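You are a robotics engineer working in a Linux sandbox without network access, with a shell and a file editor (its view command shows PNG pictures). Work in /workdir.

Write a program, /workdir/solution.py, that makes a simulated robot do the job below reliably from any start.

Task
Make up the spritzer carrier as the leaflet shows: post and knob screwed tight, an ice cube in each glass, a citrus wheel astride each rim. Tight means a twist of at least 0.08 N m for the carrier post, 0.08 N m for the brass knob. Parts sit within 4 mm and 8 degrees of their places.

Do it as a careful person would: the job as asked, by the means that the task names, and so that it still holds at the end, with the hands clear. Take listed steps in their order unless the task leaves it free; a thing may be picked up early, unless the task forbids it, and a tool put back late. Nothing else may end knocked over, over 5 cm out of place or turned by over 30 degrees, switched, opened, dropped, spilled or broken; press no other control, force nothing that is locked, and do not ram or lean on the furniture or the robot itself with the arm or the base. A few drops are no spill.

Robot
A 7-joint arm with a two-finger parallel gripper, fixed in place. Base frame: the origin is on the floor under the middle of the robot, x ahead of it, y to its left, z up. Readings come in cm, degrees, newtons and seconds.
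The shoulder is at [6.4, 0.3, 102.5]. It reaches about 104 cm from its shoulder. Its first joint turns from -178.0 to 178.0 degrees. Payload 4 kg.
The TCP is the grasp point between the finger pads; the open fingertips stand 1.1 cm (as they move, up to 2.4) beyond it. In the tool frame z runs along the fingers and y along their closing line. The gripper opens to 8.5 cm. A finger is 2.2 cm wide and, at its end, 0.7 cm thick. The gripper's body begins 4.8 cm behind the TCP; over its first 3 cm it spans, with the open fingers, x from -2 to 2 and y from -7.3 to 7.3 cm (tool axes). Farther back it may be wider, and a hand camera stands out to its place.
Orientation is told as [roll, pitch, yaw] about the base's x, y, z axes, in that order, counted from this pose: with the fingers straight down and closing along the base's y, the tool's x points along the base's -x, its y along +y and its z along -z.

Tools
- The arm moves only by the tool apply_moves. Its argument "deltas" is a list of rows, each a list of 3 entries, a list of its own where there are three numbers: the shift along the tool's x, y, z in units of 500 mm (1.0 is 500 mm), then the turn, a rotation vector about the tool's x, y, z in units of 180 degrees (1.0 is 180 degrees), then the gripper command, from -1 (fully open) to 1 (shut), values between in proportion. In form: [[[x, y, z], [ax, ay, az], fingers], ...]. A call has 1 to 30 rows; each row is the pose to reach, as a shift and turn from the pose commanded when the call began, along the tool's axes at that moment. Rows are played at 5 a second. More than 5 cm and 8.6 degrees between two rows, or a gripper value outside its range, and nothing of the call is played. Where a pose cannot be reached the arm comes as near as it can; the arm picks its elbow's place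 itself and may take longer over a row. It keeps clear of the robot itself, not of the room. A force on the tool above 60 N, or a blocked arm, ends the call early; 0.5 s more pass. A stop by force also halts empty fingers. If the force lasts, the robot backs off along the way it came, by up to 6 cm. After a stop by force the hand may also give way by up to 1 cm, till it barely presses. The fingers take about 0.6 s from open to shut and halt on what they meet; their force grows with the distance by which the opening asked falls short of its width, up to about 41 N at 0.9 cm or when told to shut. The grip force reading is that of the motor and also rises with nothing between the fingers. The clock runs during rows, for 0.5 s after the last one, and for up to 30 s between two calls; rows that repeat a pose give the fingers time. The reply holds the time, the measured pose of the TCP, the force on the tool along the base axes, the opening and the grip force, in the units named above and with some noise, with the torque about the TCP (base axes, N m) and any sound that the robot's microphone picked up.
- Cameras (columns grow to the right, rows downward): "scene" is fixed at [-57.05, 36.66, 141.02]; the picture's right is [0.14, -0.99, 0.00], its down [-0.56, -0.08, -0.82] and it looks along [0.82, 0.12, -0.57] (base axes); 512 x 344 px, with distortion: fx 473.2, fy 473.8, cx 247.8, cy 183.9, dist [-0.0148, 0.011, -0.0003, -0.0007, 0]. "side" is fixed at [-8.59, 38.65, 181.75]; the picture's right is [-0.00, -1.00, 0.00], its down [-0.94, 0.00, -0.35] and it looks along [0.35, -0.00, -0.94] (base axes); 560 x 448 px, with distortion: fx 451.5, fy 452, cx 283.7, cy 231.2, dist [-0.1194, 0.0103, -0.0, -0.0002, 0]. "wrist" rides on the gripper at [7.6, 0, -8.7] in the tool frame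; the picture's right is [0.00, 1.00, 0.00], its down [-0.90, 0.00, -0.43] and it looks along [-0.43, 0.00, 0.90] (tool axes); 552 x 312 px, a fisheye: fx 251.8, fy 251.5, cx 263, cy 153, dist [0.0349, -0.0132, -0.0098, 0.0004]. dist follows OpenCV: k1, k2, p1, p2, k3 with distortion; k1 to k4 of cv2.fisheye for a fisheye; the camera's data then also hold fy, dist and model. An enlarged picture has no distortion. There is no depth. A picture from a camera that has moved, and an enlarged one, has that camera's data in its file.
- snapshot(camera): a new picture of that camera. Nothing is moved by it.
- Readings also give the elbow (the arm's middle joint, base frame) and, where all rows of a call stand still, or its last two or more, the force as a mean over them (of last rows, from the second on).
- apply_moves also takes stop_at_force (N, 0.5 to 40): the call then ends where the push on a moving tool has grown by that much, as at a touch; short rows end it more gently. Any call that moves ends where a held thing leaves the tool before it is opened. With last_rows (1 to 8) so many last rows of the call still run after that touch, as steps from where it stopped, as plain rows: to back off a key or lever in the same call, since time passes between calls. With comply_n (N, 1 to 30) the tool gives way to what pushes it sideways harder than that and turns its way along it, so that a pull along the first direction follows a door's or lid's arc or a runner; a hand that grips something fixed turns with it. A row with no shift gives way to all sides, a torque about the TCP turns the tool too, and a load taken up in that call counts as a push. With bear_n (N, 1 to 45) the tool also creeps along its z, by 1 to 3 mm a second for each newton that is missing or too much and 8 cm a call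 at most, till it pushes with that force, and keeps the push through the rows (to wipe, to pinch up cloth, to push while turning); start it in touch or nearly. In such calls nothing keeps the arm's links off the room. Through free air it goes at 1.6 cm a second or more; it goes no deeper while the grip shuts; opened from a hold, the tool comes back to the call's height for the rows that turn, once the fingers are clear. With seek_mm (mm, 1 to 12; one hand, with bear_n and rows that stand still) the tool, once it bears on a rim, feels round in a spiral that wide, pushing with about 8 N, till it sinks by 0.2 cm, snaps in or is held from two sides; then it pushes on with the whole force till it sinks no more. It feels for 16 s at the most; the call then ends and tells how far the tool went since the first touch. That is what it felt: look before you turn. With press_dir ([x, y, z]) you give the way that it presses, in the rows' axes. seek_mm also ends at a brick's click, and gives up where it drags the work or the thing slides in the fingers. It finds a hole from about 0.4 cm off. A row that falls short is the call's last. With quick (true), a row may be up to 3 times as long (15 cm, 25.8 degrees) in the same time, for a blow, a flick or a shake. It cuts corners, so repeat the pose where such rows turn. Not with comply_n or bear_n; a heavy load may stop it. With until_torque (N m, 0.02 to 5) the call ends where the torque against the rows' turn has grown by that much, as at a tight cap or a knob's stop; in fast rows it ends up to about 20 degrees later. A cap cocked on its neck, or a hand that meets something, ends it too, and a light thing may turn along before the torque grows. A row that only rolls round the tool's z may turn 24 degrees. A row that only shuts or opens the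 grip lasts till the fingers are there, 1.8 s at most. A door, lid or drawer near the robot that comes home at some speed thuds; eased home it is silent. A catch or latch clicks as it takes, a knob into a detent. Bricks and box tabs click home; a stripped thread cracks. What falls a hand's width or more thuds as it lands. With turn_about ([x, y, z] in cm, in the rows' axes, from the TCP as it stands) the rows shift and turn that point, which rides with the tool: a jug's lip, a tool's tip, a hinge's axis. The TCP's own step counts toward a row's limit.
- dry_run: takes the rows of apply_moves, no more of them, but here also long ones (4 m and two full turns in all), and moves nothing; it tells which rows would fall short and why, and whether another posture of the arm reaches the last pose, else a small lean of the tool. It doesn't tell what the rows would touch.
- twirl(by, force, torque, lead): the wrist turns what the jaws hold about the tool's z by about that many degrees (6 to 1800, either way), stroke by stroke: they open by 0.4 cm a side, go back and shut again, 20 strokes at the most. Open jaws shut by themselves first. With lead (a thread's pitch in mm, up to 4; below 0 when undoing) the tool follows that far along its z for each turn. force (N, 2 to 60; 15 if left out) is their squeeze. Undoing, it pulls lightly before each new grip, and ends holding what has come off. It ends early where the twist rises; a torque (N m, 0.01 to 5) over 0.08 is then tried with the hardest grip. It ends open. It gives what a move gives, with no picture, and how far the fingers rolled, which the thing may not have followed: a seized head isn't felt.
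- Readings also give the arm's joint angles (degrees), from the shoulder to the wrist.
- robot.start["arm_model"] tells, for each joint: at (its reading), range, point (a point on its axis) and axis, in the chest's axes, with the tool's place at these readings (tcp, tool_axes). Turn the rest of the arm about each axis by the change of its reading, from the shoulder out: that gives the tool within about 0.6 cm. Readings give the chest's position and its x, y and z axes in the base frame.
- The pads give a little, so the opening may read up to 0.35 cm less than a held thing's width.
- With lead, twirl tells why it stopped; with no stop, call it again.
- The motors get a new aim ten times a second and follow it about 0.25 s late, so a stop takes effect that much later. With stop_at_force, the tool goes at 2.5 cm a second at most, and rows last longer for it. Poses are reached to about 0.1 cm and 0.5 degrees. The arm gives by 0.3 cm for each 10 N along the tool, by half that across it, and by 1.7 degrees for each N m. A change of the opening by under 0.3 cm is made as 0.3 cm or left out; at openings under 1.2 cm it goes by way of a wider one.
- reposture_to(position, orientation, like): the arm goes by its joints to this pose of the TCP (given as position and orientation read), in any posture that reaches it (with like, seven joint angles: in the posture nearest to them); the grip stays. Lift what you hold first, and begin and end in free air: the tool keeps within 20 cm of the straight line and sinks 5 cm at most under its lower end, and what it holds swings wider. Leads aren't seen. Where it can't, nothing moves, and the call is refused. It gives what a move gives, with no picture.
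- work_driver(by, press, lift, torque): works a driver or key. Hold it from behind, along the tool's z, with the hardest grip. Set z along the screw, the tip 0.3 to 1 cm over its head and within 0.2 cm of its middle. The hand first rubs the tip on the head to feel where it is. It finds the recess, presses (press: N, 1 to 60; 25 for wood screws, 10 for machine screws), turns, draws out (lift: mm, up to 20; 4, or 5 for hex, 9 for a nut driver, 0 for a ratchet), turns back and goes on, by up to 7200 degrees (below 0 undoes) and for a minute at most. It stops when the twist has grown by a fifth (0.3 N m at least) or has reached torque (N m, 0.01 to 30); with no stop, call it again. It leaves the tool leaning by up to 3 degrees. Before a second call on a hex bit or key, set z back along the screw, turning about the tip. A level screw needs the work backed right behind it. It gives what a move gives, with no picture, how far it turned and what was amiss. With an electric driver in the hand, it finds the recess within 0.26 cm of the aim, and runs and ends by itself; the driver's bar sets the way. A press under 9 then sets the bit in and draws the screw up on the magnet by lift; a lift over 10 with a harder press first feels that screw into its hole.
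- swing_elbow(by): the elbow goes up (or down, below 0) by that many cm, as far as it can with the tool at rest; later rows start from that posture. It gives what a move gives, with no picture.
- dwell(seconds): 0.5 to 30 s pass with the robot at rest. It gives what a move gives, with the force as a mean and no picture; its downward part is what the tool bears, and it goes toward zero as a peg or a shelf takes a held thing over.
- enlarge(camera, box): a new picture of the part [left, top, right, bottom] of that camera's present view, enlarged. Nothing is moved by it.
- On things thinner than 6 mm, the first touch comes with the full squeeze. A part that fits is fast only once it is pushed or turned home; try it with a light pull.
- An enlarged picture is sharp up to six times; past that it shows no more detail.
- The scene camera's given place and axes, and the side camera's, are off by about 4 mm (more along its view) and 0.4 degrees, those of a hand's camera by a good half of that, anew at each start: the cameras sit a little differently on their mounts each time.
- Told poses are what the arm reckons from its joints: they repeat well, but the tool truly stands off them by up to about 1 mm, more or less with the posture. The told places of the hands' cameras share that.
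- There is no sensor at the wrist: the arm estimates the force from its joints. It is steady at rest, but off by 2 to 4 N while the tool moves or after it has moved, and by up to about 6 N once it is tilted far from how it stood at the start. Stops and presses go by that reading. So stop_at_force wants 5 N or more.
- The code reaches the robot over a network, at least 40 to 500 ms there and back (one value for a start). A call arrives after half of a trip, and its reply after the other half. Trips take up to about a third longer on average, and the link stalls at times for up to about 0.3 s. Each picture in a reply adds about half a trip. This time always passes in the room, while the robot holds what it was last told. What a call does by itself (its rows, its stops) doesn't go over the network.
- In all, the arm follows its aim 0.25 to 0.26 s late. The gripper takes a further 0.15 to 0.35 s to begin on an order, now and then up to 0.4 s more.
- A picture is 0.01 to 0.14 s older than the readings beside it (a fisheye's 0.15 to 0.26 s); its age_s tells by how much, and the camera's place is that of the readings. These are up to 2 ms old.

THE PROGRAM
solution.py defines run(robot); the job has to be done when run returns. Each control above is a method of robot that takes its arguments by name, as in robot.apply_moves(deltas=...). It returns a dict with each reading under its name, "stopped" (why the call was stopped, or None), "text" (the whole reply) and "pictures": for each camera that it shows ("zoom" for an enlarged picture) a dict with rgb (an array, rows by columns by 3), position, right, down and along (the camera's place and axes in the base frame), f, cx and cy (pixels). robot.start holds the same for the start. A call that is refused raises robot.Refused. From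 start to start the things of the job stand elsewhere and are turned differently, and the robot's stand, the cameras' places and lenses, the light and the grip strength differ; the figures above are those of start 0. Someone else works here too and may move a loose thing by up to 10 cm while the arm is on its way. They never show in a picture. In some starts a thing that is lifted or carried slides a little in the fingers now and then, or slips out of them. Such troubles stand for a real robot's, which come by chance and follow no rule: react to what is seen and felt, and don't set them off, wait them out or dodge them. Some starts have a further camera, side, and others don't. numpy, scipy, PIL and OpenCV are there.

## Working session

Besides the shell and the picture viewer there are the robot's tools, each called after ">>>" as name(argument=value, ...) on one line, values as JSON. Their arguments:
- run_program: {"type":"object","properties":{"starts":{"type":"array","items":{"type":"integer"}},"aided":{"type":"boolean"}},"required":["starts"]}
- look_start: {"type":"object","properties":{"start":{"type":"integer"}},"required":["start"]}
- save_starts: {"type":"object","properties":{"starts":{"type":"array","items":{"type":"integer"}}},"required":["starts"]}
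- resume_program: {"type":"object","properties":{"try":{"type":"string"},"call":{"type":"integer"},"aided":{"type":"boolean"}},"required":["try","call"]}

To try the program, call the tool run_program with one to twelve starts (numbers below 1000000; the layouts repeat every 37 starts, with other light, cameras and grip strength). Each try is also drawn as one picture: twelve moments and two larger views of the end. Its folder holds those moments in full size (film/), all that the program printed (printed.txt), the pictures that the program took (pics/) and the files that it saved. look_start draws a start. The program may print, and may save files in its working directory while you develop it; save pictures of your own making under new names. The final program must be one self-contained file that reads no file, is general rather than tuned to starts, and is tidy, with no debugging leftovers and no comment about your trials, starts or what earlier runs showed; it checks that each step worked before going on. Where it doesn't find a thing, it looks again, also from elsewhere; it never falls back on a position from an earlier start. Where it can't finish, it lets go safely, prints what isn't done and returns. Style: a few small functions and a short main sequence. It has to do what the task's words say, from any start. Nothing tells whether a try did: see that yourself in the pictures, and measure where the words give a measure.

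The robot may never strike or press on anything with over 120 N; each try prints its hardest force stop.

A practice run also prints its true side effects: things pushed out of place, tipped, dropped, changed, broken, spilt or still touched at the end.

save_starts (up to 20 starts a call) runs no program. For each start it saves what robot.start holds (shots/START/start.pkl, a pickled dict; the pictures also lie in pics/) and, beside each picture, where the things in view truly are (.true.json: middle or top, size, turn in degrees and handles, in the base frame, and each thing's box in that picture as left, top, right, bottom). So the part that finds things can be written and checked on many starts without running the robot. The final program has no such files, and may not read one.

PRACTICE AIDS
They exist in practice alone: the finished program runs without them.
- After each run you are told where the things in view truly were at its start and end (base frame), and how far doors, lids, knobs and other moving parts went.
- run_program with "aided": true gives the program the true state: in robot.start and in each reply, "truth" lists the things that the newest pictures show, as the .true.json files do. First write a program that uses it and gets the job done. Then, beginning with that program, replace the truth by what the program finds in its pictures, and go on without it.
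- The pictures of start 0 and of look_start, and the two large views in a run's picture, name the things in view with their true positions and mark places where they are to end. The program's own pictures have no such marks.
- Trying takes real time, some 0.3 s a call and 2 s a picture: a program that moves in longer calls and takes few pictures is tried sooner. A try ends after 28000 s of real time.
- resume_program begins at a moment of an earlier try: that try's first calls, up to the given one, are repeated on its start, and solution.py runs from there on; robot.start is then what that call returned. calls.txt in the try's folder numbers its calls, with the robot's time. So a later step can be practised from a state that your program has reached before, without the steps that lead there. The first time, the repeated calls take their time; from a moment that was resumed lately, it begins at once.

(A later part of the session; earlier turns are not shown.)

```bash
cd /workdir && cat src/g_job.py
```

```text
# ---------------------------------------------------------------- the job

# A full squeeze would dent the ice, and inside a glass the fingers have little room to open.
ICE_GRIP, ICE_RELEASE = 2.38, 3.0
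# How far above its place a thing first meets it, how low it is brought, and below what height it is seated.
Entry = namedtuple("Entry", "meets lowest seated")
ENTRY = {"post": Entry(CARRIER_STUD, 0.1, 0.72), "knob": Entry(POST_STUD, 0.5, 1.3),
         "glass": Entry(DECK - POCKET_FLOOR, -0.2, 0.6), "cube": Entry(GLASS_HEIGHT - GLASS_FLOOR, 5.25, 6.1),
         "wheel": Entry(3.1, 0.05, 0.6)}
PATIENCE = 6


class Job:
    def __init__(self, robot):
        self.arm = Arm(robot)
        self.scene = Scene(self.arm)
        self.held, self.grasp, self.in_hand = None, None, None
        self.ice_tilt = 10.5

    # -- choosing

    def goal(self, place):
        """The pose in which the thing is let go."""
        return raised(self.scene.target(place), ENTRY["cube"].lowest * (place.kind == "cube"))

    def space_for(self, thing, place):
        """The obstacles to a thing's move: all but the thing, what it rests on and the glass that takes it."""
        support = thing.look is LOOKS[thing.kind] and SUPPORTS.get(thing.kind)
        goal = self.goal(place)[:2, 3]
        return self.scene.space(lambda other: other is thing or other.kind == support or (
            thing.kind in SUPPORTS and other.kind == "glass" and norm(other.pose[:2, 3] - goal) < 4))

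    def plan(self, thing, source, place):
        return plan_move(self.space_for(thing, place), thing.kind, source, self.goal(place), self.scene.area)

    def choose(self, place):
        """The loose thing that is easiest to bring to the place, and the plan for it."""
        things = [thing for thing in self.scene.loose if (thing.kind, thing.flavour) == (place.kind, place.flavour)]
        if not things:
            raise Trouble(f"no {place.name} was found")
        best = None, NO_PLAN
        for thing in sorted(things, key=lambda thing: abs(norm(thing.middle - self.arm.shoulder) - 55)):
            best = min(best, (thing, self.plan(thing, thing.pose, place)), key=lambda item: item[1].cost)
            if best[1].cost < 0.5:
                break
        return best if best[0] else self.make_room(things[0], place)

    def make_room(self, wanted, place):
        """A plan that shifts a thing which is hard to get at, or else one of its neighbours."""
        def suits(spot):
            if thing is wanted:
                return self.plan(wanted, spot, place).grasp
            return norm(spot[:3, 3] - wanted.middle) > 20

        for thing in sorted(self.scene.loose, key=lambda thing: norm(thing.middle - wanted.middle)):
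            if norm(thing.middle - wanted.middle) < 18 and any(thing.look is look for look in ON_TABLE[thing.kind]):
                space = self.scene.space(lambda other: other is thing)
                plan = plan_shift(space, thing.kind, thing.pose, self.scene.area, thing.look.rest, suits)
                if plan.grasp:
                    return thing, plan
        raise Trouble(f"the {place.name} is out of reach")

    # -- taking

    def close_on(self, thing, plan):
        arm, grasp = self.arm, plan.grasp
        thing.pose, arm.gap = plan.source, OPEN
        arm.travel(arm.lifted(thing.pose @ grasp.tool @ shift(z=-STAND_OFF), 0), self.scene.space())
        self.scene.sight(thing)
        arm.gap = grasp.loose
        arm.move(arm.lifted(thing.pose @ grasp.tool @ shift(z=-STAND_OFF + 1.5), 0))
        if arm.feel(thing.pose @ grasp.tool) > 0.4:
            raise Trouble(f"something is in the way of the {thing.kind}")
        self.held, self.grasp, self.in_hand = thing, grasp, inv(arm.at) @ thing.pose
        self.in_hand[1, 3] = inv(grasp.tool)[1, 3]
        try:
            arm.pinch(ICE_GRIP if thing.kind == "cube" else 0)
            self.check_grip()
        except Trouble:
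            self.let_go()
            raise
        self.scene.loose = [other for other in self.scene.loose if other is not thing]
        arm.load = apply(self.in_hand, SKINS[thing.kind])

    def take(self, thing, plan):
        if not plan.grasp:
            raise Trouble(f"the {thing.kind} is out of reach")
        self.close_on(thing, plan)
        self.lift()

    def lift(self):
        self.arm.follow([self.arm.lifted(self.arm.aim, h) for h in np.arange(0.5, 5, 0.75)])
        self.check_grip()

    def holding(self):
        return self.held and self.arm.reply["finger_gap"] > 0.4 and self.arm.reply["grasp_force"] > 1.0

    def check_grip(self):
        if not (self.holding() and -0.45 < self.arm.reply["finger_gap"] - self.grasp.width < 0.3):
            raise Trouble(f"the {self.held.kind} is not in the fingers")

    def measure_held(self, view):
        """See how the thing lies in the fingers now, as it may have slid down or tilted."""
        arm, kind = self.arm, self.held.kind
        pinch = apply(arm.at, [0, 0, finger_tip(self.grasp.width) - self.grasp.bite])
        pivot = shift(*pinch) @ turn("z", bearing(arm.at[:, 1]) - 90)
        spread = {"post": (0.12, 0.03, 0.5, 0.2, 1, 0.2), "glass": (0.1, 0.03, 0.5, 0.2, 1.5, 0.2)
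                  }.get(kind, (0.06, 0.03, 0.4, 0.2, 0.5, 0.2))
        pose, share = None, 0.0
        for sunk in (0, 0.6, 1.2, 1.8, 2.6):
            found = fit(OUTLINES[kind], [view], raised(arm.at @ self.in_hand, -sunk), spread, 0.6, pivot)
            if found[1] > share + 0.1:
                pose, share = found
        if share < LIKELY:
            raise Trouble(f"the {kind} has slid in the fingers")
        self.in_hand = inv(arm.at) @ pose
        arm.load = apply(self.in_hand, SKINS[kind])

    # -- putting down

    def tool_for(self, pose):
        return pose @ inv(self.in_hand)

    def held_parts(self):
        return [apply(self.arm.at @ self.in_hand, part) for part in SHAPES[self.held.kind]]

    def let_go(self, gap=None):
        self.arm.grip(gap or self.grasp.loose)
        self.held, self.arm.load = None, None

    def withdraw(self):
        self.arm.play([self.arm.lifted(self.arm.aim, h) for h in (0.5, 1.5, 3, 5, 7, 9, 9)])

    def set_aside(self, pose):
        """Put the held thing down, by feel alone if its lie in the fingers cannot be seen."""
        arm, thing = self.arm, self.held
        arm.travel(arm.lifted(self.tool_for(pose), 5), self.scene.space())
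        with suppress(Trouble):
            self.measure_held(self.look_at_held())
        arm.feel(self.tool_for(raised(pose, -0.15)), 0.3)
        self.let_go()
        thing.pose = pose
        self.scene.loose.append(thing)
        self.withdraw()

    def look_at_held(self):
        return self.scene.look(np.vstack(self.held_parts()))

    def line_up(self, place, spin):
        """Bring the held thing just over its place, by what the camera sees of both."""
        arm, scene, kind = self.arm, self.scene, place.kind

        def over(height):
            return self.tool_for(raised(scene.target(place) @ spin, ENTRY[kind].meets + height))

        arm.travel(over(3.5), scene.space())
        self.check_grip()
        scene.track_carrier([arm.picture(scene.carrier.points)], self.held_parts(), slack=0.5)
        if kind in STUDS:
            view = scene.look(np.vstack(self.held_parts() + [apply(scene.carrier.pose, STUDS[kind])]))
            self.measure_held(view)
            stud = Outline([STUDS[kind]], "yellow", 0.6)
            pose, share = fit([stud], [view], scene.carrier.pose, (0.1, 0.1, 0, 0, 0, 0), 0.3)
            if share > LIKELY:
                scene.carrier.pose = pose
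        else:
            self.measure_held(self.look_at_held())
        arm.move(over(0.6), 1.0)

    def lower(self, place, spin):
        """Lower the held thing till it rests, feeling for the way in if need be; tells whether it is seated."""
        target, entry = self.scene.target(place) @ spin, ENTRY[place.kind]

        def seated():
            return (self.arm.at @ self.in_hand)[2, 3] - target[2, 3] < entry.seated

        self.arm.feel(self.tool_for(raised(target, entry.lowest)), 0.2)
        if place.kind in ("post", "glass") and not seated():
            self.arm.seek()
        return seated()

    def put(self, place, spin):
        """Put the held thing into its place; the knob is turned a little, till its thread has taken."""
        arm, kind = self.arm, place.kind
        if kind == "knob":
            spin = inv(self.scene.target(place)) @ self.wound_up(self.scene.target(place))
        for _ in range(3):
            self.line_up(place, spin)
            if self.lower(place, spin):
                break
        else:
            raise Trouble(f"the {kind} does not go into its place")
        if kind == "knob":
            arm.play([arm.aim @ turn("z", angle) for angle in (90, 180)], bear_n=5)
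        self.let_go({"post": FROM_ABOVE["post"].loose, "cube": ICE_RELEASE}.get(kind))
        place.filled = True
        self.withdraw()

    # -- screwing

    def wound_up(self, pose):
        """The pose turned so that the wrist, holding the thing from above, has room for a long stroke."""
        return shift(*pose[:3, 3]) @ turn("z", bearing(pose[:3, 3] - self.arm.shoulder) + 80)

    def screw(self, place):
        arm, grasp = self.arm, FROM_ABOVE[place.kind]
        tool = self.wound_up(raised(self.scene.target(place), ENTRY[place.kind].meets / 3)) @ grasp.tool
        arm.gap = grasp.loose
        arm.travel(raised(tool, 6), self.scene.space())
        if arm.feel(tool) > 0.4:
            raise Trouble(f"the {place.kind} does not stand on its stud")
        for _ in range(6):
            place.done = arm.twirl()
            if place.done:
                return self.withdraw()
            arm.follow(arm.between(arm.aim, self.wound_up(arm.at) @ hand(0)))
            arm.raise_elbow()
        raise Trouble(f"the {place.kind} does not get tight")

    # -- correcting

    def space_round(self, glass):
        return self.scene.space(lambda other: norm(other.pose[:2, 3] - glass[:2, 3]) < 4)

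    def handle_glass(self, glass, grasps, motions):
        """Grip a placed glass so that the first possible of the motions can follow; returns that motion."""
        space = self.space_round(glass)
        for motion in motions:
            if (plan := plan_handling(space, glass, grasps, motion)).grasp:
                self.close_on(Thing("glass", glass, LOOKS["glass"]), plan)
                return motion
        raise Trouble("the glass is out of reach")

    def turn_ice(self, place):
        """Turn the glass in its pocket, as far as there is room, till the cube is square with the carrier."""
        glass = self.scene.target(self.scene.seat(place))

        def turning(angle, tool):
            return [glass @ turn("z", share * angle) @ inv(glass) @ tool for share in (0.5, 1)]

        twist = -difference(glass, place.seen)[5]
        motion = self.handle_glass(glass, GRASPS["glass"][:4], [partial(turning, twist / n) for n in (1, 2, 3, 6)])
        self.arm.follow(motion(self.arm.aim))
        self.let_go()
        self.withdraw()

    def jerking(self, tool, slide):
        """Poses from the tool's on that tilt the held glass almost till its ice slides that way, and jerk it."""
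        hinge = shift(*tool[:3, 3]) @ turn("z", bearing(slide))
        steps = [(share, 0) for share in (0, 0.35, 0.65, 0.85, 0.95, 1, 1)]
        steps += [(1, 1.0), (1, 0), (1, 0)] * int(np.clip(round(norm(slide) / 0.2), 1, 3))
        steps += [(share, 0) for share in (0.8, 0.4, 0, 0)]
        return [hinge @ shift(jerk) @ turn("y", share * self.ice_tilt) @ inv(hinge) @ tool for share, jerk in steps]

    def coax_ice(self, slide, yaw, space):
        """Jerk the held glass, a little at a time, till its ice is seen in the middle or it slides in the fingers."""
        arm, hover = self.arm, self.arm.aim
        self.measure_held(self.look_at_held())
        for _ in range(20):
            poses = self.jerking(hover, slide)
            if not near(self.in_hand, inv(self.grasp.tool), 1.0, 5) or space.cost(poses, self.grasp.width) == np.inf:
                return
            arm.follow(poses)
            view = self.look_at_held()
            self.measure_held(view)
            floor = arm.at @ self.in_hand @ shift(z=GLASS_FLOOR)
            if (ice := find_held_ice(view, floor, yaw)) is None:
                return
            before, slide, yaw = slide, (floor - ice)[:3, 3], bearing(ice[:, 0])
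            moved = (before - slide) @ before / norm(before)
            self.ice_tilt = np.clip(self.ice_tilt + 3 * np.clip(0.1 - moved, -0.3, 0.1), 9, 13)
            if norm(slide) < 0.14:
                return

    def centre_ice(self, place):
        """Lift the glass and shake its ice to the middle: over its pocket, or else over a free spot of the table."""
        arm, scene, seat = self.arm, self.scene, self.scene.seat(place)
        glass, slide = scene.target(seat), (scene.target(place) - place.seen)[:3, 3]
        space = self.space_round(glass)

        def shaking(spot, tool):
            return self.jerking(arm.lifted(shift(*(spot - glass)[:3, 3]) @ tool, 5.1), slide)

        spots = chain([glass], islice(free_spots(space, "glass", scene.area, shift(), (0,)), 4))
        motion = self.handle_glass(glass, LOOKING_IN, (partial(shaking, spot) for spot in spots))
        hover, spin = motion(arm.aim)[0], bearing((inv(glass) @ self.held.pose)[:, 0])
        self.lift()
        arm.travel(hover, scene.space())
        with suppress(Trouble):
            self.coax_ice(slide, bearing(place.seen[:, 0]), space)
        self.put(seat, turn("z", spin))

    def reseat(self, place):
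        thing, place.filled = Thing(place.kind, place.seen, LOOKS[place.kind]), False
        thing.flavour = place.flavour
        self.carry(thing, self.plan(thing, thing.pose, place), place)

    def correct(self, place):
        """Put right a thing that does not sit true; ice may bounce as it lands in its glass."""
        place.corrections += 1
        off = difference(self.scene.target(place), place.seen)
        if place.kind != "cube":
            self.reseat(place)
        elif norm(off[:3]) < TRUE_ENOUGH:
            self.turn_ice(place)
        else:
            self.centre_ice(place)

    # -- one step

    def carry(self, thing, plan, place):
        """Take the thing to its place, or to the spot on the way there that the plan names."""
        goal = self.goal(place)
        self.take(thing, plan)
        spin = inv(goal) @ plan.target
        if norm(spin[:3, 3]) < 0.01:
            self.put(place, spin)
        else:
            self.set_aside(plan.target)
            thing.look = min(ON_TABLE[thing.kind], key=lambda look: abs(look.rest[2, 2] - thing.pose[2, 2]))

    def bring(self, place):
        for _ in range(6):
            self.carry(*self.choose(place), place)
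            if place.filled:
                return
        raise Trouble(f"the {place.name} could not be brought within reach")

    def check(self, place):
        self.scene.inspect([other for other in self.scene.places if other.pocket == place.pocket])
        if not place.filled:
            raise Trouble(f"the {place.name} is not in its place")

    def fill(self, place):
        self.scene.begun.add(place.kind)
        for _ in range(8):
            if not place.filled:
                self.bring(place)
            elif place.kind in STUDS:
                self.screw(place)
            else:
                self.correct(place)
            self.check(place)
            if place.done:
                return
        raise Trouble(f"the {place.name} does not sit true")

    def next_place(self):
        """The leaflet's order; within a step the far side of the carrier comes first."""
        def rank(place):
            return list(ENTRY).index(place.kind), -norm(self.scene.target(place)[:3, 3] - self.arm.shoulder)

        return min(self.scene.undone(), key=rank)

    def recover(self):
        """Get clear after a trouble. What is still held goes back to where it came from, or else straight down."""
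        arm, troubles = self.arm, (Trouble, self.arm.robot.Refused)
        with suppress(*troubles):
            self.withdraw()
        with suppress(*troubles):
            if self.holding():
                self.set_aside(self.held.pose)
        with suppress(*troubles):
            if self.holding():
                arm.feel(raised(arm.aim, TABLE - lowest(arm.aim, arm.gap, arm.load)))
                self.let_go()
                self.withdraw()
        with suppress(*troubles):
            self.held, arm.load = None, None
            arm.grip(OPEN)

    def stand_clear(self):
        with suppress(Trouble, self.arm.robot.Refused):
            self.arm.play(self.arm.column(self.arm.aim, max(SURVEY_HEIGHT - self.arm.aim[2, 3], 0)))


def run(robot):
    job, setbacks = Job(robot), Counter()
    scene = job.scene
    while scene.undone() and setbacks[len(scene.undone())] < PATIENCE:
        try:
            scene.survey()
            while scene.undone():
                job.fill(job.next_place())
            scene.inspect(scene.places)
        except (Trouble, robot.Refused) as trouble:
            print(f"Looking again: {trouble}.")
            job.recover()
        setbacks[len(scene.undone())] += 1
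    job.stand_clear()
    undone = ", ".join(place.name for place in scene.undone())
    print(f"Not done: {undone}." if undone else "The carrier is made up.")
```

```bash
cd /workdir && cat src/a_geom.py src/b_shapes.py src/c_vision.py
```

```text
"""Makes up the spritzer carrier: post, knob, four glasses, four ice cubes, four citrus wheels.

Lengths are in cm and angles in degrees. A pose is a 4 x 4 matrix in the base frame.
"""
from collections import Counter, namedtuple
from contextlib import suppress
from functools import cache, partial
from itertools import chain, islice, product

import cv2
import numpy as np
from scipy import ndimage
from scipy.spatial import ConvexHull, KDTree
from scipy.spatial.transform import Rotation

TABLE = 74.0
UP = np.array([0.0, 0.0, 1.0])
inv, norm = np.linalg.inv, np.linalg.norm


class Trouble(Exception):
    """A step did not work as planned."""


# ---------------------------------------------------------------- geometry

def wrap(angle, period=360.0):
    return (angle + period / 2) % period - period / 2


def heading(angle):
    return np.array([np.cos(np.radians(angle)), np.sin(np.radians(angle)), 0.0])


def bearing(vector):
    return np.degrees(np.arctan2(vector[1], vector[0]))


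def angle_between(a, b):
    return np.degrees(np.arccos(np.clip(a @ b / norm(a) / norm(b), -1, 1)))


def corner(a, b, opposite):
    """A triangle's angle between its sides a and b."""
    return np.degrees(np.arccos((a * a + b * b - opposite ** 2) / (2 * a * b)))


def shift(x=0.0, y=0.0, z=0.0):
    pose = np.eye(4)
    pose[:3, 3] = x, y, z
    return pose


def turn(axis, angle):
    i, j = {"x": (1, 2), "y": (2, 0), "z": (0, 1)}[axis]
    c, s = np.cos(np.radians(angle)), np.sin(np.radians(angle))
    pose = np.eye(4)
    pose[i, i], pose[i, j], pose[j, i], pose[j, j] = c, -s, s, c
    return pose


def nudge(six):
    """The pose made of a shift and a rotation vector."""
    pose = shift(*six[:3])
    pose[:3, :3] = cv2.Rodrigues(np.radians(np.asarray(six[3:], float)))[0]
    return pose


def difference(a, b):
    """Shift and rotation vector that lead from pose a to pose b, in a's axes."""
    step = inv(a) @ b
    return np.r_[step[:3, 3], Rotation.from_matrix(step[:3, :3]).as_rotvec(degrees=True)]


def near(a, b, distance, angle):
    six = difference(a, b)
    return norm(six[:3]) <= distance and norm(six[3:]) <= angle


def straight(a, b, stride):
    """The poses that lead from a to b in steps of at most the stride and 7.5 degrees."""
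    six = difference(a, b)
    count = int(max(norm(six[:3]) / stride, norm(six[3:]) / 7.5)) + 1
    return [a @ nudge(six * k / count) for k in range(1, count + 1)]


def apply(pose, points):
    return np.asarray(points) @ pose[:3, :3].T + pose[:3, 3]


def outside(region, points):
    """How far the points lie outside the region's convex outline, seen from above."""
    sides = ConvexHull(region[:, :2]).equations
    return (points[..., :2] @ sides[:, :2].T + sides[:, 2]).max(axis=-1)


def raised(pose, height):
    return shift(z=height) @ pose


def hand(side, lean=0.0):
    """Tool axes with the camera toward the bearing side and the fingers leaning that way."""
    return turn("z", side) @ turn("x", 180) @ turn("y", lean)


# ---------------------------------------------------------------- shapes
# A shape is a list of convex parts, each given by its corner points. A thing's own frame
# has its origin in the middle of its foot (a wheel's in its hub) and z pointing to its top.

def box(xs, ys, zs):
    return np.array(list(product(xs, ys, zs)), float)


def rings(*profile, at=(0.0, 0.0), n=40):
    """Points on circles, given as (radius, height), round an upright axis."""
    a = np.linspace(0, 2 * np.pi, n, endpoint=False)
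    return np.vstack([np.c_[at[0] + r * np.cos(a), at[1] + r * np.sin(a), np.full(n, z)] for r, z in profile])


def rounded_cube(half, radius):
    ball = np.array([p for p in product((-1, 0, 1), repeat=3) if any(p)], float)
    ball *= radius / norm(ball, axis=1)[:, None]
    inner = (radius - half, half - radius)
    corners = (box(inner, inner, inner)[:, None] + ball).reshape(-1, 3)
    return corners[ConvexHull(corners).vertices]


DECK, POCKET_FLOOR, CARRIER_STUD = 2.8, 1.2, 1.2
POST_HEIGHT, POST_STUD = 12.5, 1.0
GLASS_HEIGHT, GLASS_FLOOR, RIM_RADIUS, WHEEL_SLOT = 8.5, 0.9, 2.73, 0.7
POCKETS = 5.39 * np.array([(1, 1), (-1, 1), (-1, -1), (1, -1)])

SHAPES = {
    "carrier": [box((-9.8, 9.8), (-9.8, 9.8), (0, DECK))],
    "post": [rings((1.48, 0), (1.48, 1.42), (0.88, 2.05)), rings((0.88, 2.05), (0.88, 8.55)),
             rings((0.88, 8.55), (1.27, 9.15), (1.27, POST_HEIGHT)),
             rings((0.36, POST_HEIGHT), (0.36, POST_HEIGHT + POST_STUD))],
    "knob": [rings((1.87, 1.55), (1.87, 2.8), (1.3, 3.05), (0.3, 3.3)), rings((1.18, 0), (1.18, 1.55))],
    "glass": [rings((2.9, 0), (2.9, GLASS_HEIGHT))],
    "cube": [rounded_cube(1.37, 0.2) + 1.4 * UP],
    "wheel": [apply(turn("x", 90), rings((2.38, -0.39), (2.38, 0.39)))],
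    "rack": [box((-3, 3), (-3.2, 3.2), (-2.9, -2.4)), box((-0.15, 0.15), (-3.2, 3.2), (-2.4, 0.7))],
    "dish": [box((-4, 4), (-4, 4), (-0.5, 0.7))],
    "leaflet": [np.vstack([box((-21, 21), (0, 0.5), (0,)), box((-21, 21), (14.3, 14.8), (26.5,))]),
                box((-21, 21), (0, 19.3), (0, 0.3))],
}


def finger_tip(gap):
    """How far the finger tips stand beyond the tool point at this opening."""
    return np.sqrt(32.5 - (gap / 2 - 0.6) ** 2) - 3.28


def finger_shape(gap):
    y, z = gap / 2, finger_tip(gap)
    one = [box((-1.1, 1.1), (y, y + 0.7), (z - 3.8, z)),
           box((-0.8, 0.8), (y + 0.7, y + 1.3), (z - 3.8, z - 0.7)),
           np.vstack([box((-1.4, 1.4), (y, y + 3.1), (z - 4.3,)), box((-1.4, 1.4), (y, y + 1.4), (z - 3.6,)),
                      box((-2, 2), (1.0, 6.9), (-7.3,))])]
    return one + [part * [1, -1, 1] for part in one] + [box((-2, 2), (-3.5, 3.5), (-8.3, -4.8))]


# ---------------------------------------------------------------- vision
# A thing is known by outlines: parts whose picture stands out in a colour channel by some contrast.

Outline = namedtuple("Outline", "parts channel contrast")
# A look is a thing in one resting pose. It is sought by its signs in a plan at some height and at
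# these yaws; then its outlines are fitted with some play.
Look = namedtuple("Look", "outlines signs rest height blur yaws play")
FLAT, ROUND = (1, 1, 0, 0, 0, 10), (1, 1, 0, 0, 0, 0)
# Shares of an outline that has to meet edges in the pictures.
LIKELY, FAIR, SURE = 0.3, 0.45, 0.55
OUTLINES = {
    "carrier": [Outline(SHAPES["carrier"], "warm", 0.5),
                Outline([rings((2.98, DECK), at=at) for at in POCKETS], "dark", 0.25)],
    "post": [Outline(SHAPES["post"], "warm", 0.5)],
    "knob": [Outline(SHAPES["knob"], "yellow", 0.9)],
    "glass": [Outline([rings((2.9, GLASS_HEIGHT))], "dark", 0.3), Outline([rings((2.62, GLASS_HEIGHT))], "light", 0.3)],
    "cube": [Outline(SHAPES["cube"], "cool", 0.1)],
    "wheel": [Outline(SHAPES["wheel"], "yellow", 0.8)],
    "leaflet": [Outline(SHAPES["leaflet"][:1], "light", 0.4)],
}
RIM = rings((2.62, GLASS_HEIGHT), (2.9, GLASS_HEIGHT)).reshape(2, -1, 3)
SIGNS = {
    **OUTLINES,
    "post": OUTLINES["post"] + [Outline([rings((1.5, 0), (1.5, 1.5))], "yellow", 0.7)],
    "glass": [Outline([RIM[:, [k - 1, k]].reshape(-1, 3) for k in range(RIM.shape[1])], "dark", 0.8)],
    "cube": OUTLINES["cube"] + [Outline([rings((0.8, 1.4))], "berry", 0.15)],
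    "leaflet": [Outline([box((-21, 21), (0, 3), (0,))], "light", 0.4)],
}


def look_of(kind, rest, height, blur, yaws=(0,), play=FLAT):
    return Look(OUTLINES[kind], SIGNS[kind], rest, height, blur, yaws, play)


def lying_glass(tilt, yaws):
    """A glass on its side, or with one end up on something, shows only faint edges."""
    rest = shift(z=2.9 * np.sin(np.radians(tilt)) + 4.25 * np.cos(np.radians(tilt))) @ turn("y", tilt)
    return Look([Outline(SHAPES["glass"], "dark", 0.1)], [Outline(SHAPES["glass"], "edges", 0.01)],
                rest @ shift(z=-4.25), rest[2, 3], 1.0, yaws, (1, 1, 0.3, 0, 5, 10))


# Things as they are laid out.
LOOKS = {
    "carrier": look_of("carrier", shift(), DECK, 1.5, range(0, 90, 6)),
    "post": look_of("post", shift(-6.75, 0, 1.5) @ turn("y", 91), 1.5, 0.8, range(0, 360, 8), (1, 1, 0.1, 0, 1.5, 10)),
    "knob": look_of("knob", shift(), 2.2, 0.8, play=ROUND),
    "glass": look_of("glass", shift(), GLASS_HEIGHT, 0.35, play=ROUND),
    "cube": look_of("cube", shift(z=0.5), 1.9, 0.7, range(0, 90, 15)),
    "wheel": look_of("wheel", shift(z=2.95), 3.6, 0.8, range(0, 180, 15)),
    "leaflet": look_of("leaflet", shift(), 0.0, 1.5),
}
# Things on the bare table, as they are set down there and as they may lie after a fall.
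ON_TABLE = {
    "post": [LOOKS["post"]],
    "knob": [LOOKS["knob"],
             look_of("knob", shift(-1.5, 0, 1.09) @ turn("y", 66), 1.9, 0.8, range(0, 360, 15), (1, 1, 0.1, 0, 3, 20))],
    "glass": [LOOKS["glass"], lying_glass(90, range(0, 180, 10)), lying_glass(68, range(0, 360, 10))],
    "cube": [look_of("cube", shift(), 1.4, 0.7, range(0, 90, 15))],
    "wheel": [look_of("wheel", shift(z=2.38), 3.0, 0.8, range(0, 180, 15)),
              look_of("wheel", shift(z=0.4) @ turn("x", 90), 0.8, 0.8, play=ROUND)],
}


def colour_cast(pictures):
    """The camera's tint, as log ratios of red to green and green to blue, taken from the grey table."""
    logs = np.log(np.concatenate([p["rgb"][:2 * len(p["rgb"]) // 3].reshape(-1, 3) for p in pictures]) + 4.0)
    return np.median(logs[:, :2] - logs[:, 1:], axis=0)


def camera_pose(picture):
    return np.vstack([np.c_[picture["right"], picture["down"], picture["along"], picture["position"]], [0, 0, 0, 1]])


def edges(rgb):
    light = np.log(cv2.GaussianBlur(rgb.astype(np.float32), (0, 0), 0.8) + 4).mean(axis=2)
    return np.minimum(abs(light - cv2.GaussianBlur(light, (0, 0), 2.5)), 0.05)


class View:
    """An enlarged picture from the hand's camera. The mount corrects the camera's told place, screens hide
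    parts of the view, and edges that an earlier picture from the same place shows too are left out."""

    def __init__(self, picture, cast, mount, screens):
        self.told, self.mount = camera_pose(picture), mount
        self.f, self.centre = picture["f"], np.array([picture["cx"], picture["cy"]])
        logs = np.log(cv2.GaussianBlur(picture["rgb"].astype(np.float32), (0, 0), 0.8) + 4)
        red, yellow = logs[..., 0] - logs[..., 1] - float(cast[0]), logs[..., 1] - logs[..., 2] - float(cast[1])
        light = logs.mean(axis=2)
        self.channels = {"light": light, "dark": -light, "red": red, "yellow": np.clip(yellow, 0, 1),
                         "warm": np.clip(red + np.minimum(yellow, 0.4), -0.1, 0.7),
                         "cool": np.clip(-yellow - np.minimum(red, 0), -0.1, 0.25),
                         "berry": np.clip(red - yellow, -0.05, 0.3), "edges": edges(picture["rgb"])}
        if "earlier" in picture:
            old = cv2.dilate(cv2.GaussianBlur(edges(picture["earlier"]), (0, 0), 1), np.ones((3, 3)))
            self.channels["edges"] = np.maximum(self.channels["edges"] - old, 0)
        self.clear = np.pad(np.ones(np.array(light.shape) - 2, np.float32), 1)
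        for part in screens:
            corners = np.clip(self.project(part), -5e3, 5e3).astype(np.int32)
            cv2.fillConvexPoly(self.clear, cv2.convexHull(corners), 0)
        self.clear = cv2.erode(self.clear, np.ones((11, 11)))

    def project(self, points):
        seen = apply(inv(self.told @ self.mount), points)
        return self.centre + self.f * seen[..., :2] / np.maximum(seen[..., 2:], 0.5)

    def read(self, channel, pixels):
        image = self.clear if channel == "clear" else self.channels[channel]
        return cv2.remap(image, pixels.astype(np.float32), None, cv2.INTER_LINEAR, borderMode=cv2.BORDER_REPLICATE)

    def silhouette(self, parts, pose):
        """Points of the parts that make their visible outline, and its outward normals in the picture."""
        hulls = []
        for part in parts:
            pixels = self.project(apply(pose, part)).astype(np.float32)
            order = cv2.convexHull(pixels, returnPoints=False).ravel()
            hulls.append((part[order], pixels[order]))
        points, normals = [], []
        for own, (corners, pixels) in enumerate(hulls):
            sides = np.roll(pixels, -1, axis=0) - pixels
            lengths = norm(sides, axis=1) + 1e-6
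            marks = np.r_[0, np.cumsum(lengths)]
            along = np.linspace(0, marks[-1], int(np.clip(marks[-1] / 5, 8, 120)), endpoint=False)
            i = np.searchsorted(marks, along, side="right") - 1
            share = ((along - marks[i]) / lengths[i])[:, None]
            point = corners[i] * (1 - share) + np.roll(corners, -1, axis=0)[i] * share
            pixel = self.project(apply(pose, point))
            keep = self.read("clear", pixel[None])[0] > 0.5
            for other, (_, hull) in enumerate(hulls):
                if other != own:
                    keep &= [cv2.pointPolygonTest(hull, tuple(p), True) < -1.5 for p in pixel]
            points.append(point[keep])
            normals.append((sides[i, ::-1] * [1, -1] / lengths[i, None])[keep])
        return np.vstack(points), np.vstack(normals)

    def trace(self, outline, pose, reach):
        """The picture's edges within reach of an outline, or None where too little of it is in view."""
        points, normals = self.silhouette(outline.parts, pose)
        if len(points) < 6:
            return None
        scale = self.f / max(apply(inv(self.told) @ pose, points)[:, 2].mean(), 1.0)
        width = int(np.clip(reach * scale, 2, 80))
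        offsets = np.arange(-width - 3, width + 3.1, 0.5)
        pixels = self.project(apply(pose, points))
        across = pixels[:, None] + offsets[:, None] * normals[:, None]
        profile = sum(self.read(outline.channel, across + k * (normals[:, ::-1] * [1, -1])[:, None])
                      for k in (-1.5, 0, 1.5)) / 3
        slope = -8 * ndimage.gaussian_filter1d(profile, 2.0, axis=1, order=1)[:, 5:-5] / outline.contrast
        before, peak, after = slope[:, :-2], slope[:, 1:-1], slope[:, 2:]
        merit = (peak >= before) * (peak > after) * peak * (1 - 0.3 * (offsets[6:-6] / width) ** 2)
        best = np.arange(len(merit)), merit.argmax(axis=1)
        place = offsets[6 + best[1]] + 0.25 * ((before - after) / np.minimum(before - 2 * peak + after, -1e-6))[best]
        is_edge = merit[best] > 0.25
        return Trace(self, points, normals, pixels + (place * is_edge)[:, None] * normals, is_edge, scale)


class Trace(namedtuple("Trace", "view points normals pixels is_edge scale")):
    def misses(self, pose):
        """How far the outline at this pose lies from the edges, in units of what they can tell."""
        apart = ((self.view.project(apply(pose, self.points)) - self.pixels) * self.normals).sum(axis=1)
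        return np.where(self.is_edge, apart / (0.7 + 0.03 * self.scale), 100.0)


def settle(misses, start, spread, slack):
    """Robust least squares; spread tells how far each unknown is expected to stray from zero."""
    x, stiffness = start.copy(), 1 / np.maximum(spread, 1e-6) ** 2
    for _ in range(4):
        r = misses(x)
        slopes = np.stack([(misses(x + 1e-3 * e) - r) / 1e-3 if s else 0 * r
                           for e, s in zip(np.eye(len(x)), spread)], axis=1)
        weights = 0.2 / (1 + (r / slack) ** 2) ** 2
        x -= np.linalg.solve(slopes.T * weights @ slopes + np.diag(stiffness), slopes.T @ (weights * r) + stiffness * x)
    return x


def fit(outlines, views, pose, spread, reach, pivot=None):
    """Move the pose about the pivot till the outlines lie on the pictures' edges. Twelve spreads instead
    of six fit the camera's mount too. Returns the pose and the share of the outline that met an edge."""
    pivot = pose if pivot is None else pivot
    spread, mount = np.array(spread, float), views[0].mount

    def placed(x):
        if len(x) > 6:
            for view in views:
                view.mount = mount @ nudge(x[6:])
        return pivot @ nudge(x[:6]) @ inv(pivot) @ pose

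    def misses(x):
        where = placed(x)
        return np.concatenate([trace.misses(where) for trace in traces])

    x = np.zeros(len(spread))
    for stride in np.geomspace(reach, 0.12, 4):
        traces = [t for view in views for o in outlines if (t := view.trace(o, placed(x), stride))]
        if not traces:
            return pose, 0.0
        x = settle(misses, x, spread, 1 + 10 * stride)
    hits = abs(misses(x)) < 2
    return placed(x), hits.sum() / (len(hits) + 5)


def best_first(found):
    """Finds, each with the share of its outline that was seen, in the order of that share."""
    return sorted(found, key=lambda find: -find[1])


def seen_from_above(views, channel, grid):
    """The views' mean picture on a level grid of points, and where any of them shows it."""
    total, count = 0.0, 0.0
    for view in views:
        pixels = view.project(grid)
        clear = view.read("clear", pixels)
        total, count = total + clear * view.read(channel, pixels), count + clear
    seen = count > 0.5
    nearest = ndimage.distance_transform_edt(~seen, return_distances=False, return_indices=True)
    return (total / np.maximum(count, 0.5))[tuple(nearest)], seen


def stencil(outline, pose, blur, step):
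    """A filter that gives 1 where the outline's plan stands out by its contrast."""
    plans = [apply(pose, part)[:, :2] for part in outline.parts]
    grid = level_grid((0, 0), max(abs(plan).max() for plan in plans) + 3 * blur, 1.0, step)
    image = np.clip(0.5 - np.min([outside(plan, grid) for plan in plans], axis=0) / step, 0, 1).astype(np.float32)
    edge = image - cv2.GaussianBlur(image, (0, 0), blur / step)
    return edge / (edge * image).sum() / outline.contrast


def level_grid(centre, radius, height, step):
    steps = step * np.arange(-int(radius / step), int(radius / step) + 1)
    x, y = np.meshgrid(centre[0] + steps, centre[1] + steps)
    return np.dstack([x, y, np.full_like(x, height)])


def search(look, views, centre, radius, count):
    """Up to count fitted poses of a thing within a radius, as (pose, share of its outline seen), best first."""
    step = min(look.blur / 2, 0.5)
    size = max(norm(apply(look.rest, part)[:, :2], axis=1).max() for o in look.outlines for part in o.parts)
    grid = level_grid(centre, radius + size, TABLE + look.height, step)
    plans = [seen_from_above(views, outline.channel, grid) for outline in look.signs]
    scores = np.array([np.min([cv2.filter2D(plan, -1, stencil(o, turn("z", yaw) @ look.rest, look.blur, step))
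                               for o, (plan, _) in zip(look.signs, plans)], axis=0) for yaw in look.yaws])
    score = scores.max(axis=0) * plans[0][1] * (norm(grid[..., :2] - centre[:2], axis=2) <= radius)
    found = []
    while len(found) < count and score.max() > 0.15:
        cell = np.unravel_index(score.argmax(), score.shape)
        frame = shift(*grid[cell][:2], TABLE) @ turn("z", look.yaws[scores[:, cell[0], cell[1]].argmax()])
        found.append(fit(look.outlines, views, frame @ look.rest, look.play, look.blur, frame))
        score[norm(grid - grid[cell], axis=2) < max(2.5, size / 2)] = 0
    return best_first(found)


def find_slot(views, pose):
    """The wheel's pose, rolled till its slot lies on the dullest spoke of the face in view."""
    angles, total = np.arange(0, 360, 2), 0.0
    spokes = np.array([apply(turn("y", angle), [(0, 0, -r) for r in (0.8, 1.1, 1.4, 1.7)]) for angle in angles])
    for view in views:
        camera = apply(inv(pose), view.told[:3, 3])
        pixels = view.project(apply(pose, spokes + [0, 0.39 * np.sign(camera[1]), 0]))
        weight = view.read("clear", pixels).min() * (camera[1] / norm(camera)) ** 2
        total = total + weight * (view.read("light", pixels) + view.read("yellow", pixels)).mean(axis=1)
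    return pose @ turn("y", angles[ndimage.gaussian_filter1d(total, 4, mode="wrap").argmin()])


def find_ice(view, floor):
    """The middle of the bluish patch over a glass's floor, as a shift from that floor's middle, or None."""
    grid = level_grid((0, 0), 2.4, 1.4, 0.1)
    patch = (seen_from_above([view], "cool", apply(floor, grid))[0] > 0.02) & (norm(grid[..., :2], axis=2) < 2.4)
    return shift(*grid[patch].mean(axis=0)[:2]) if patch.mean() > 0.12 else None


def find_held_ice(view, floor, yaw):
    """The pose of the ice on a held glass's floor, or None. The wall bends the light, so only the mouth is used."""
    mouth = view.project(apply(floor, rings((2.5, GLASS_HEIGHT - GLASS_FLOOR)))).astype(np.int32)
    view.clear = cv2.fillConvexPoly(np.zeros_like(view.clear), mouth, 1)
    height = floor[2, 3] - TABLE
    look = Look(OUTLINES["cube"], OUTLINES["cube"], shift(z=height), height + 2.7, 0.5, (yaw,), (0.5, 0.5, 0, 0, 0, 5))
    return next((pose for pose, share in search(look, [view], floor[:3, 3], 1.0, 1) if share > FAIR), None)


def find_foot(views, pose):
    """The lying glass's pose, end for end if the thick foot, which bends the light more, is at its other end."""
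    poses = pose, pose @ shift(z=GLASS_HEIGHT) @ turn("y", 180)
    band = np.array([box((0,), np.linspace(-2.4, 2.4, 25), np.linspace(0.4, 1.4, 11))])
    return max(poses, key=lambda pose: seen_from_above(views, "edges", apply(pose, band))[0].mean())
```

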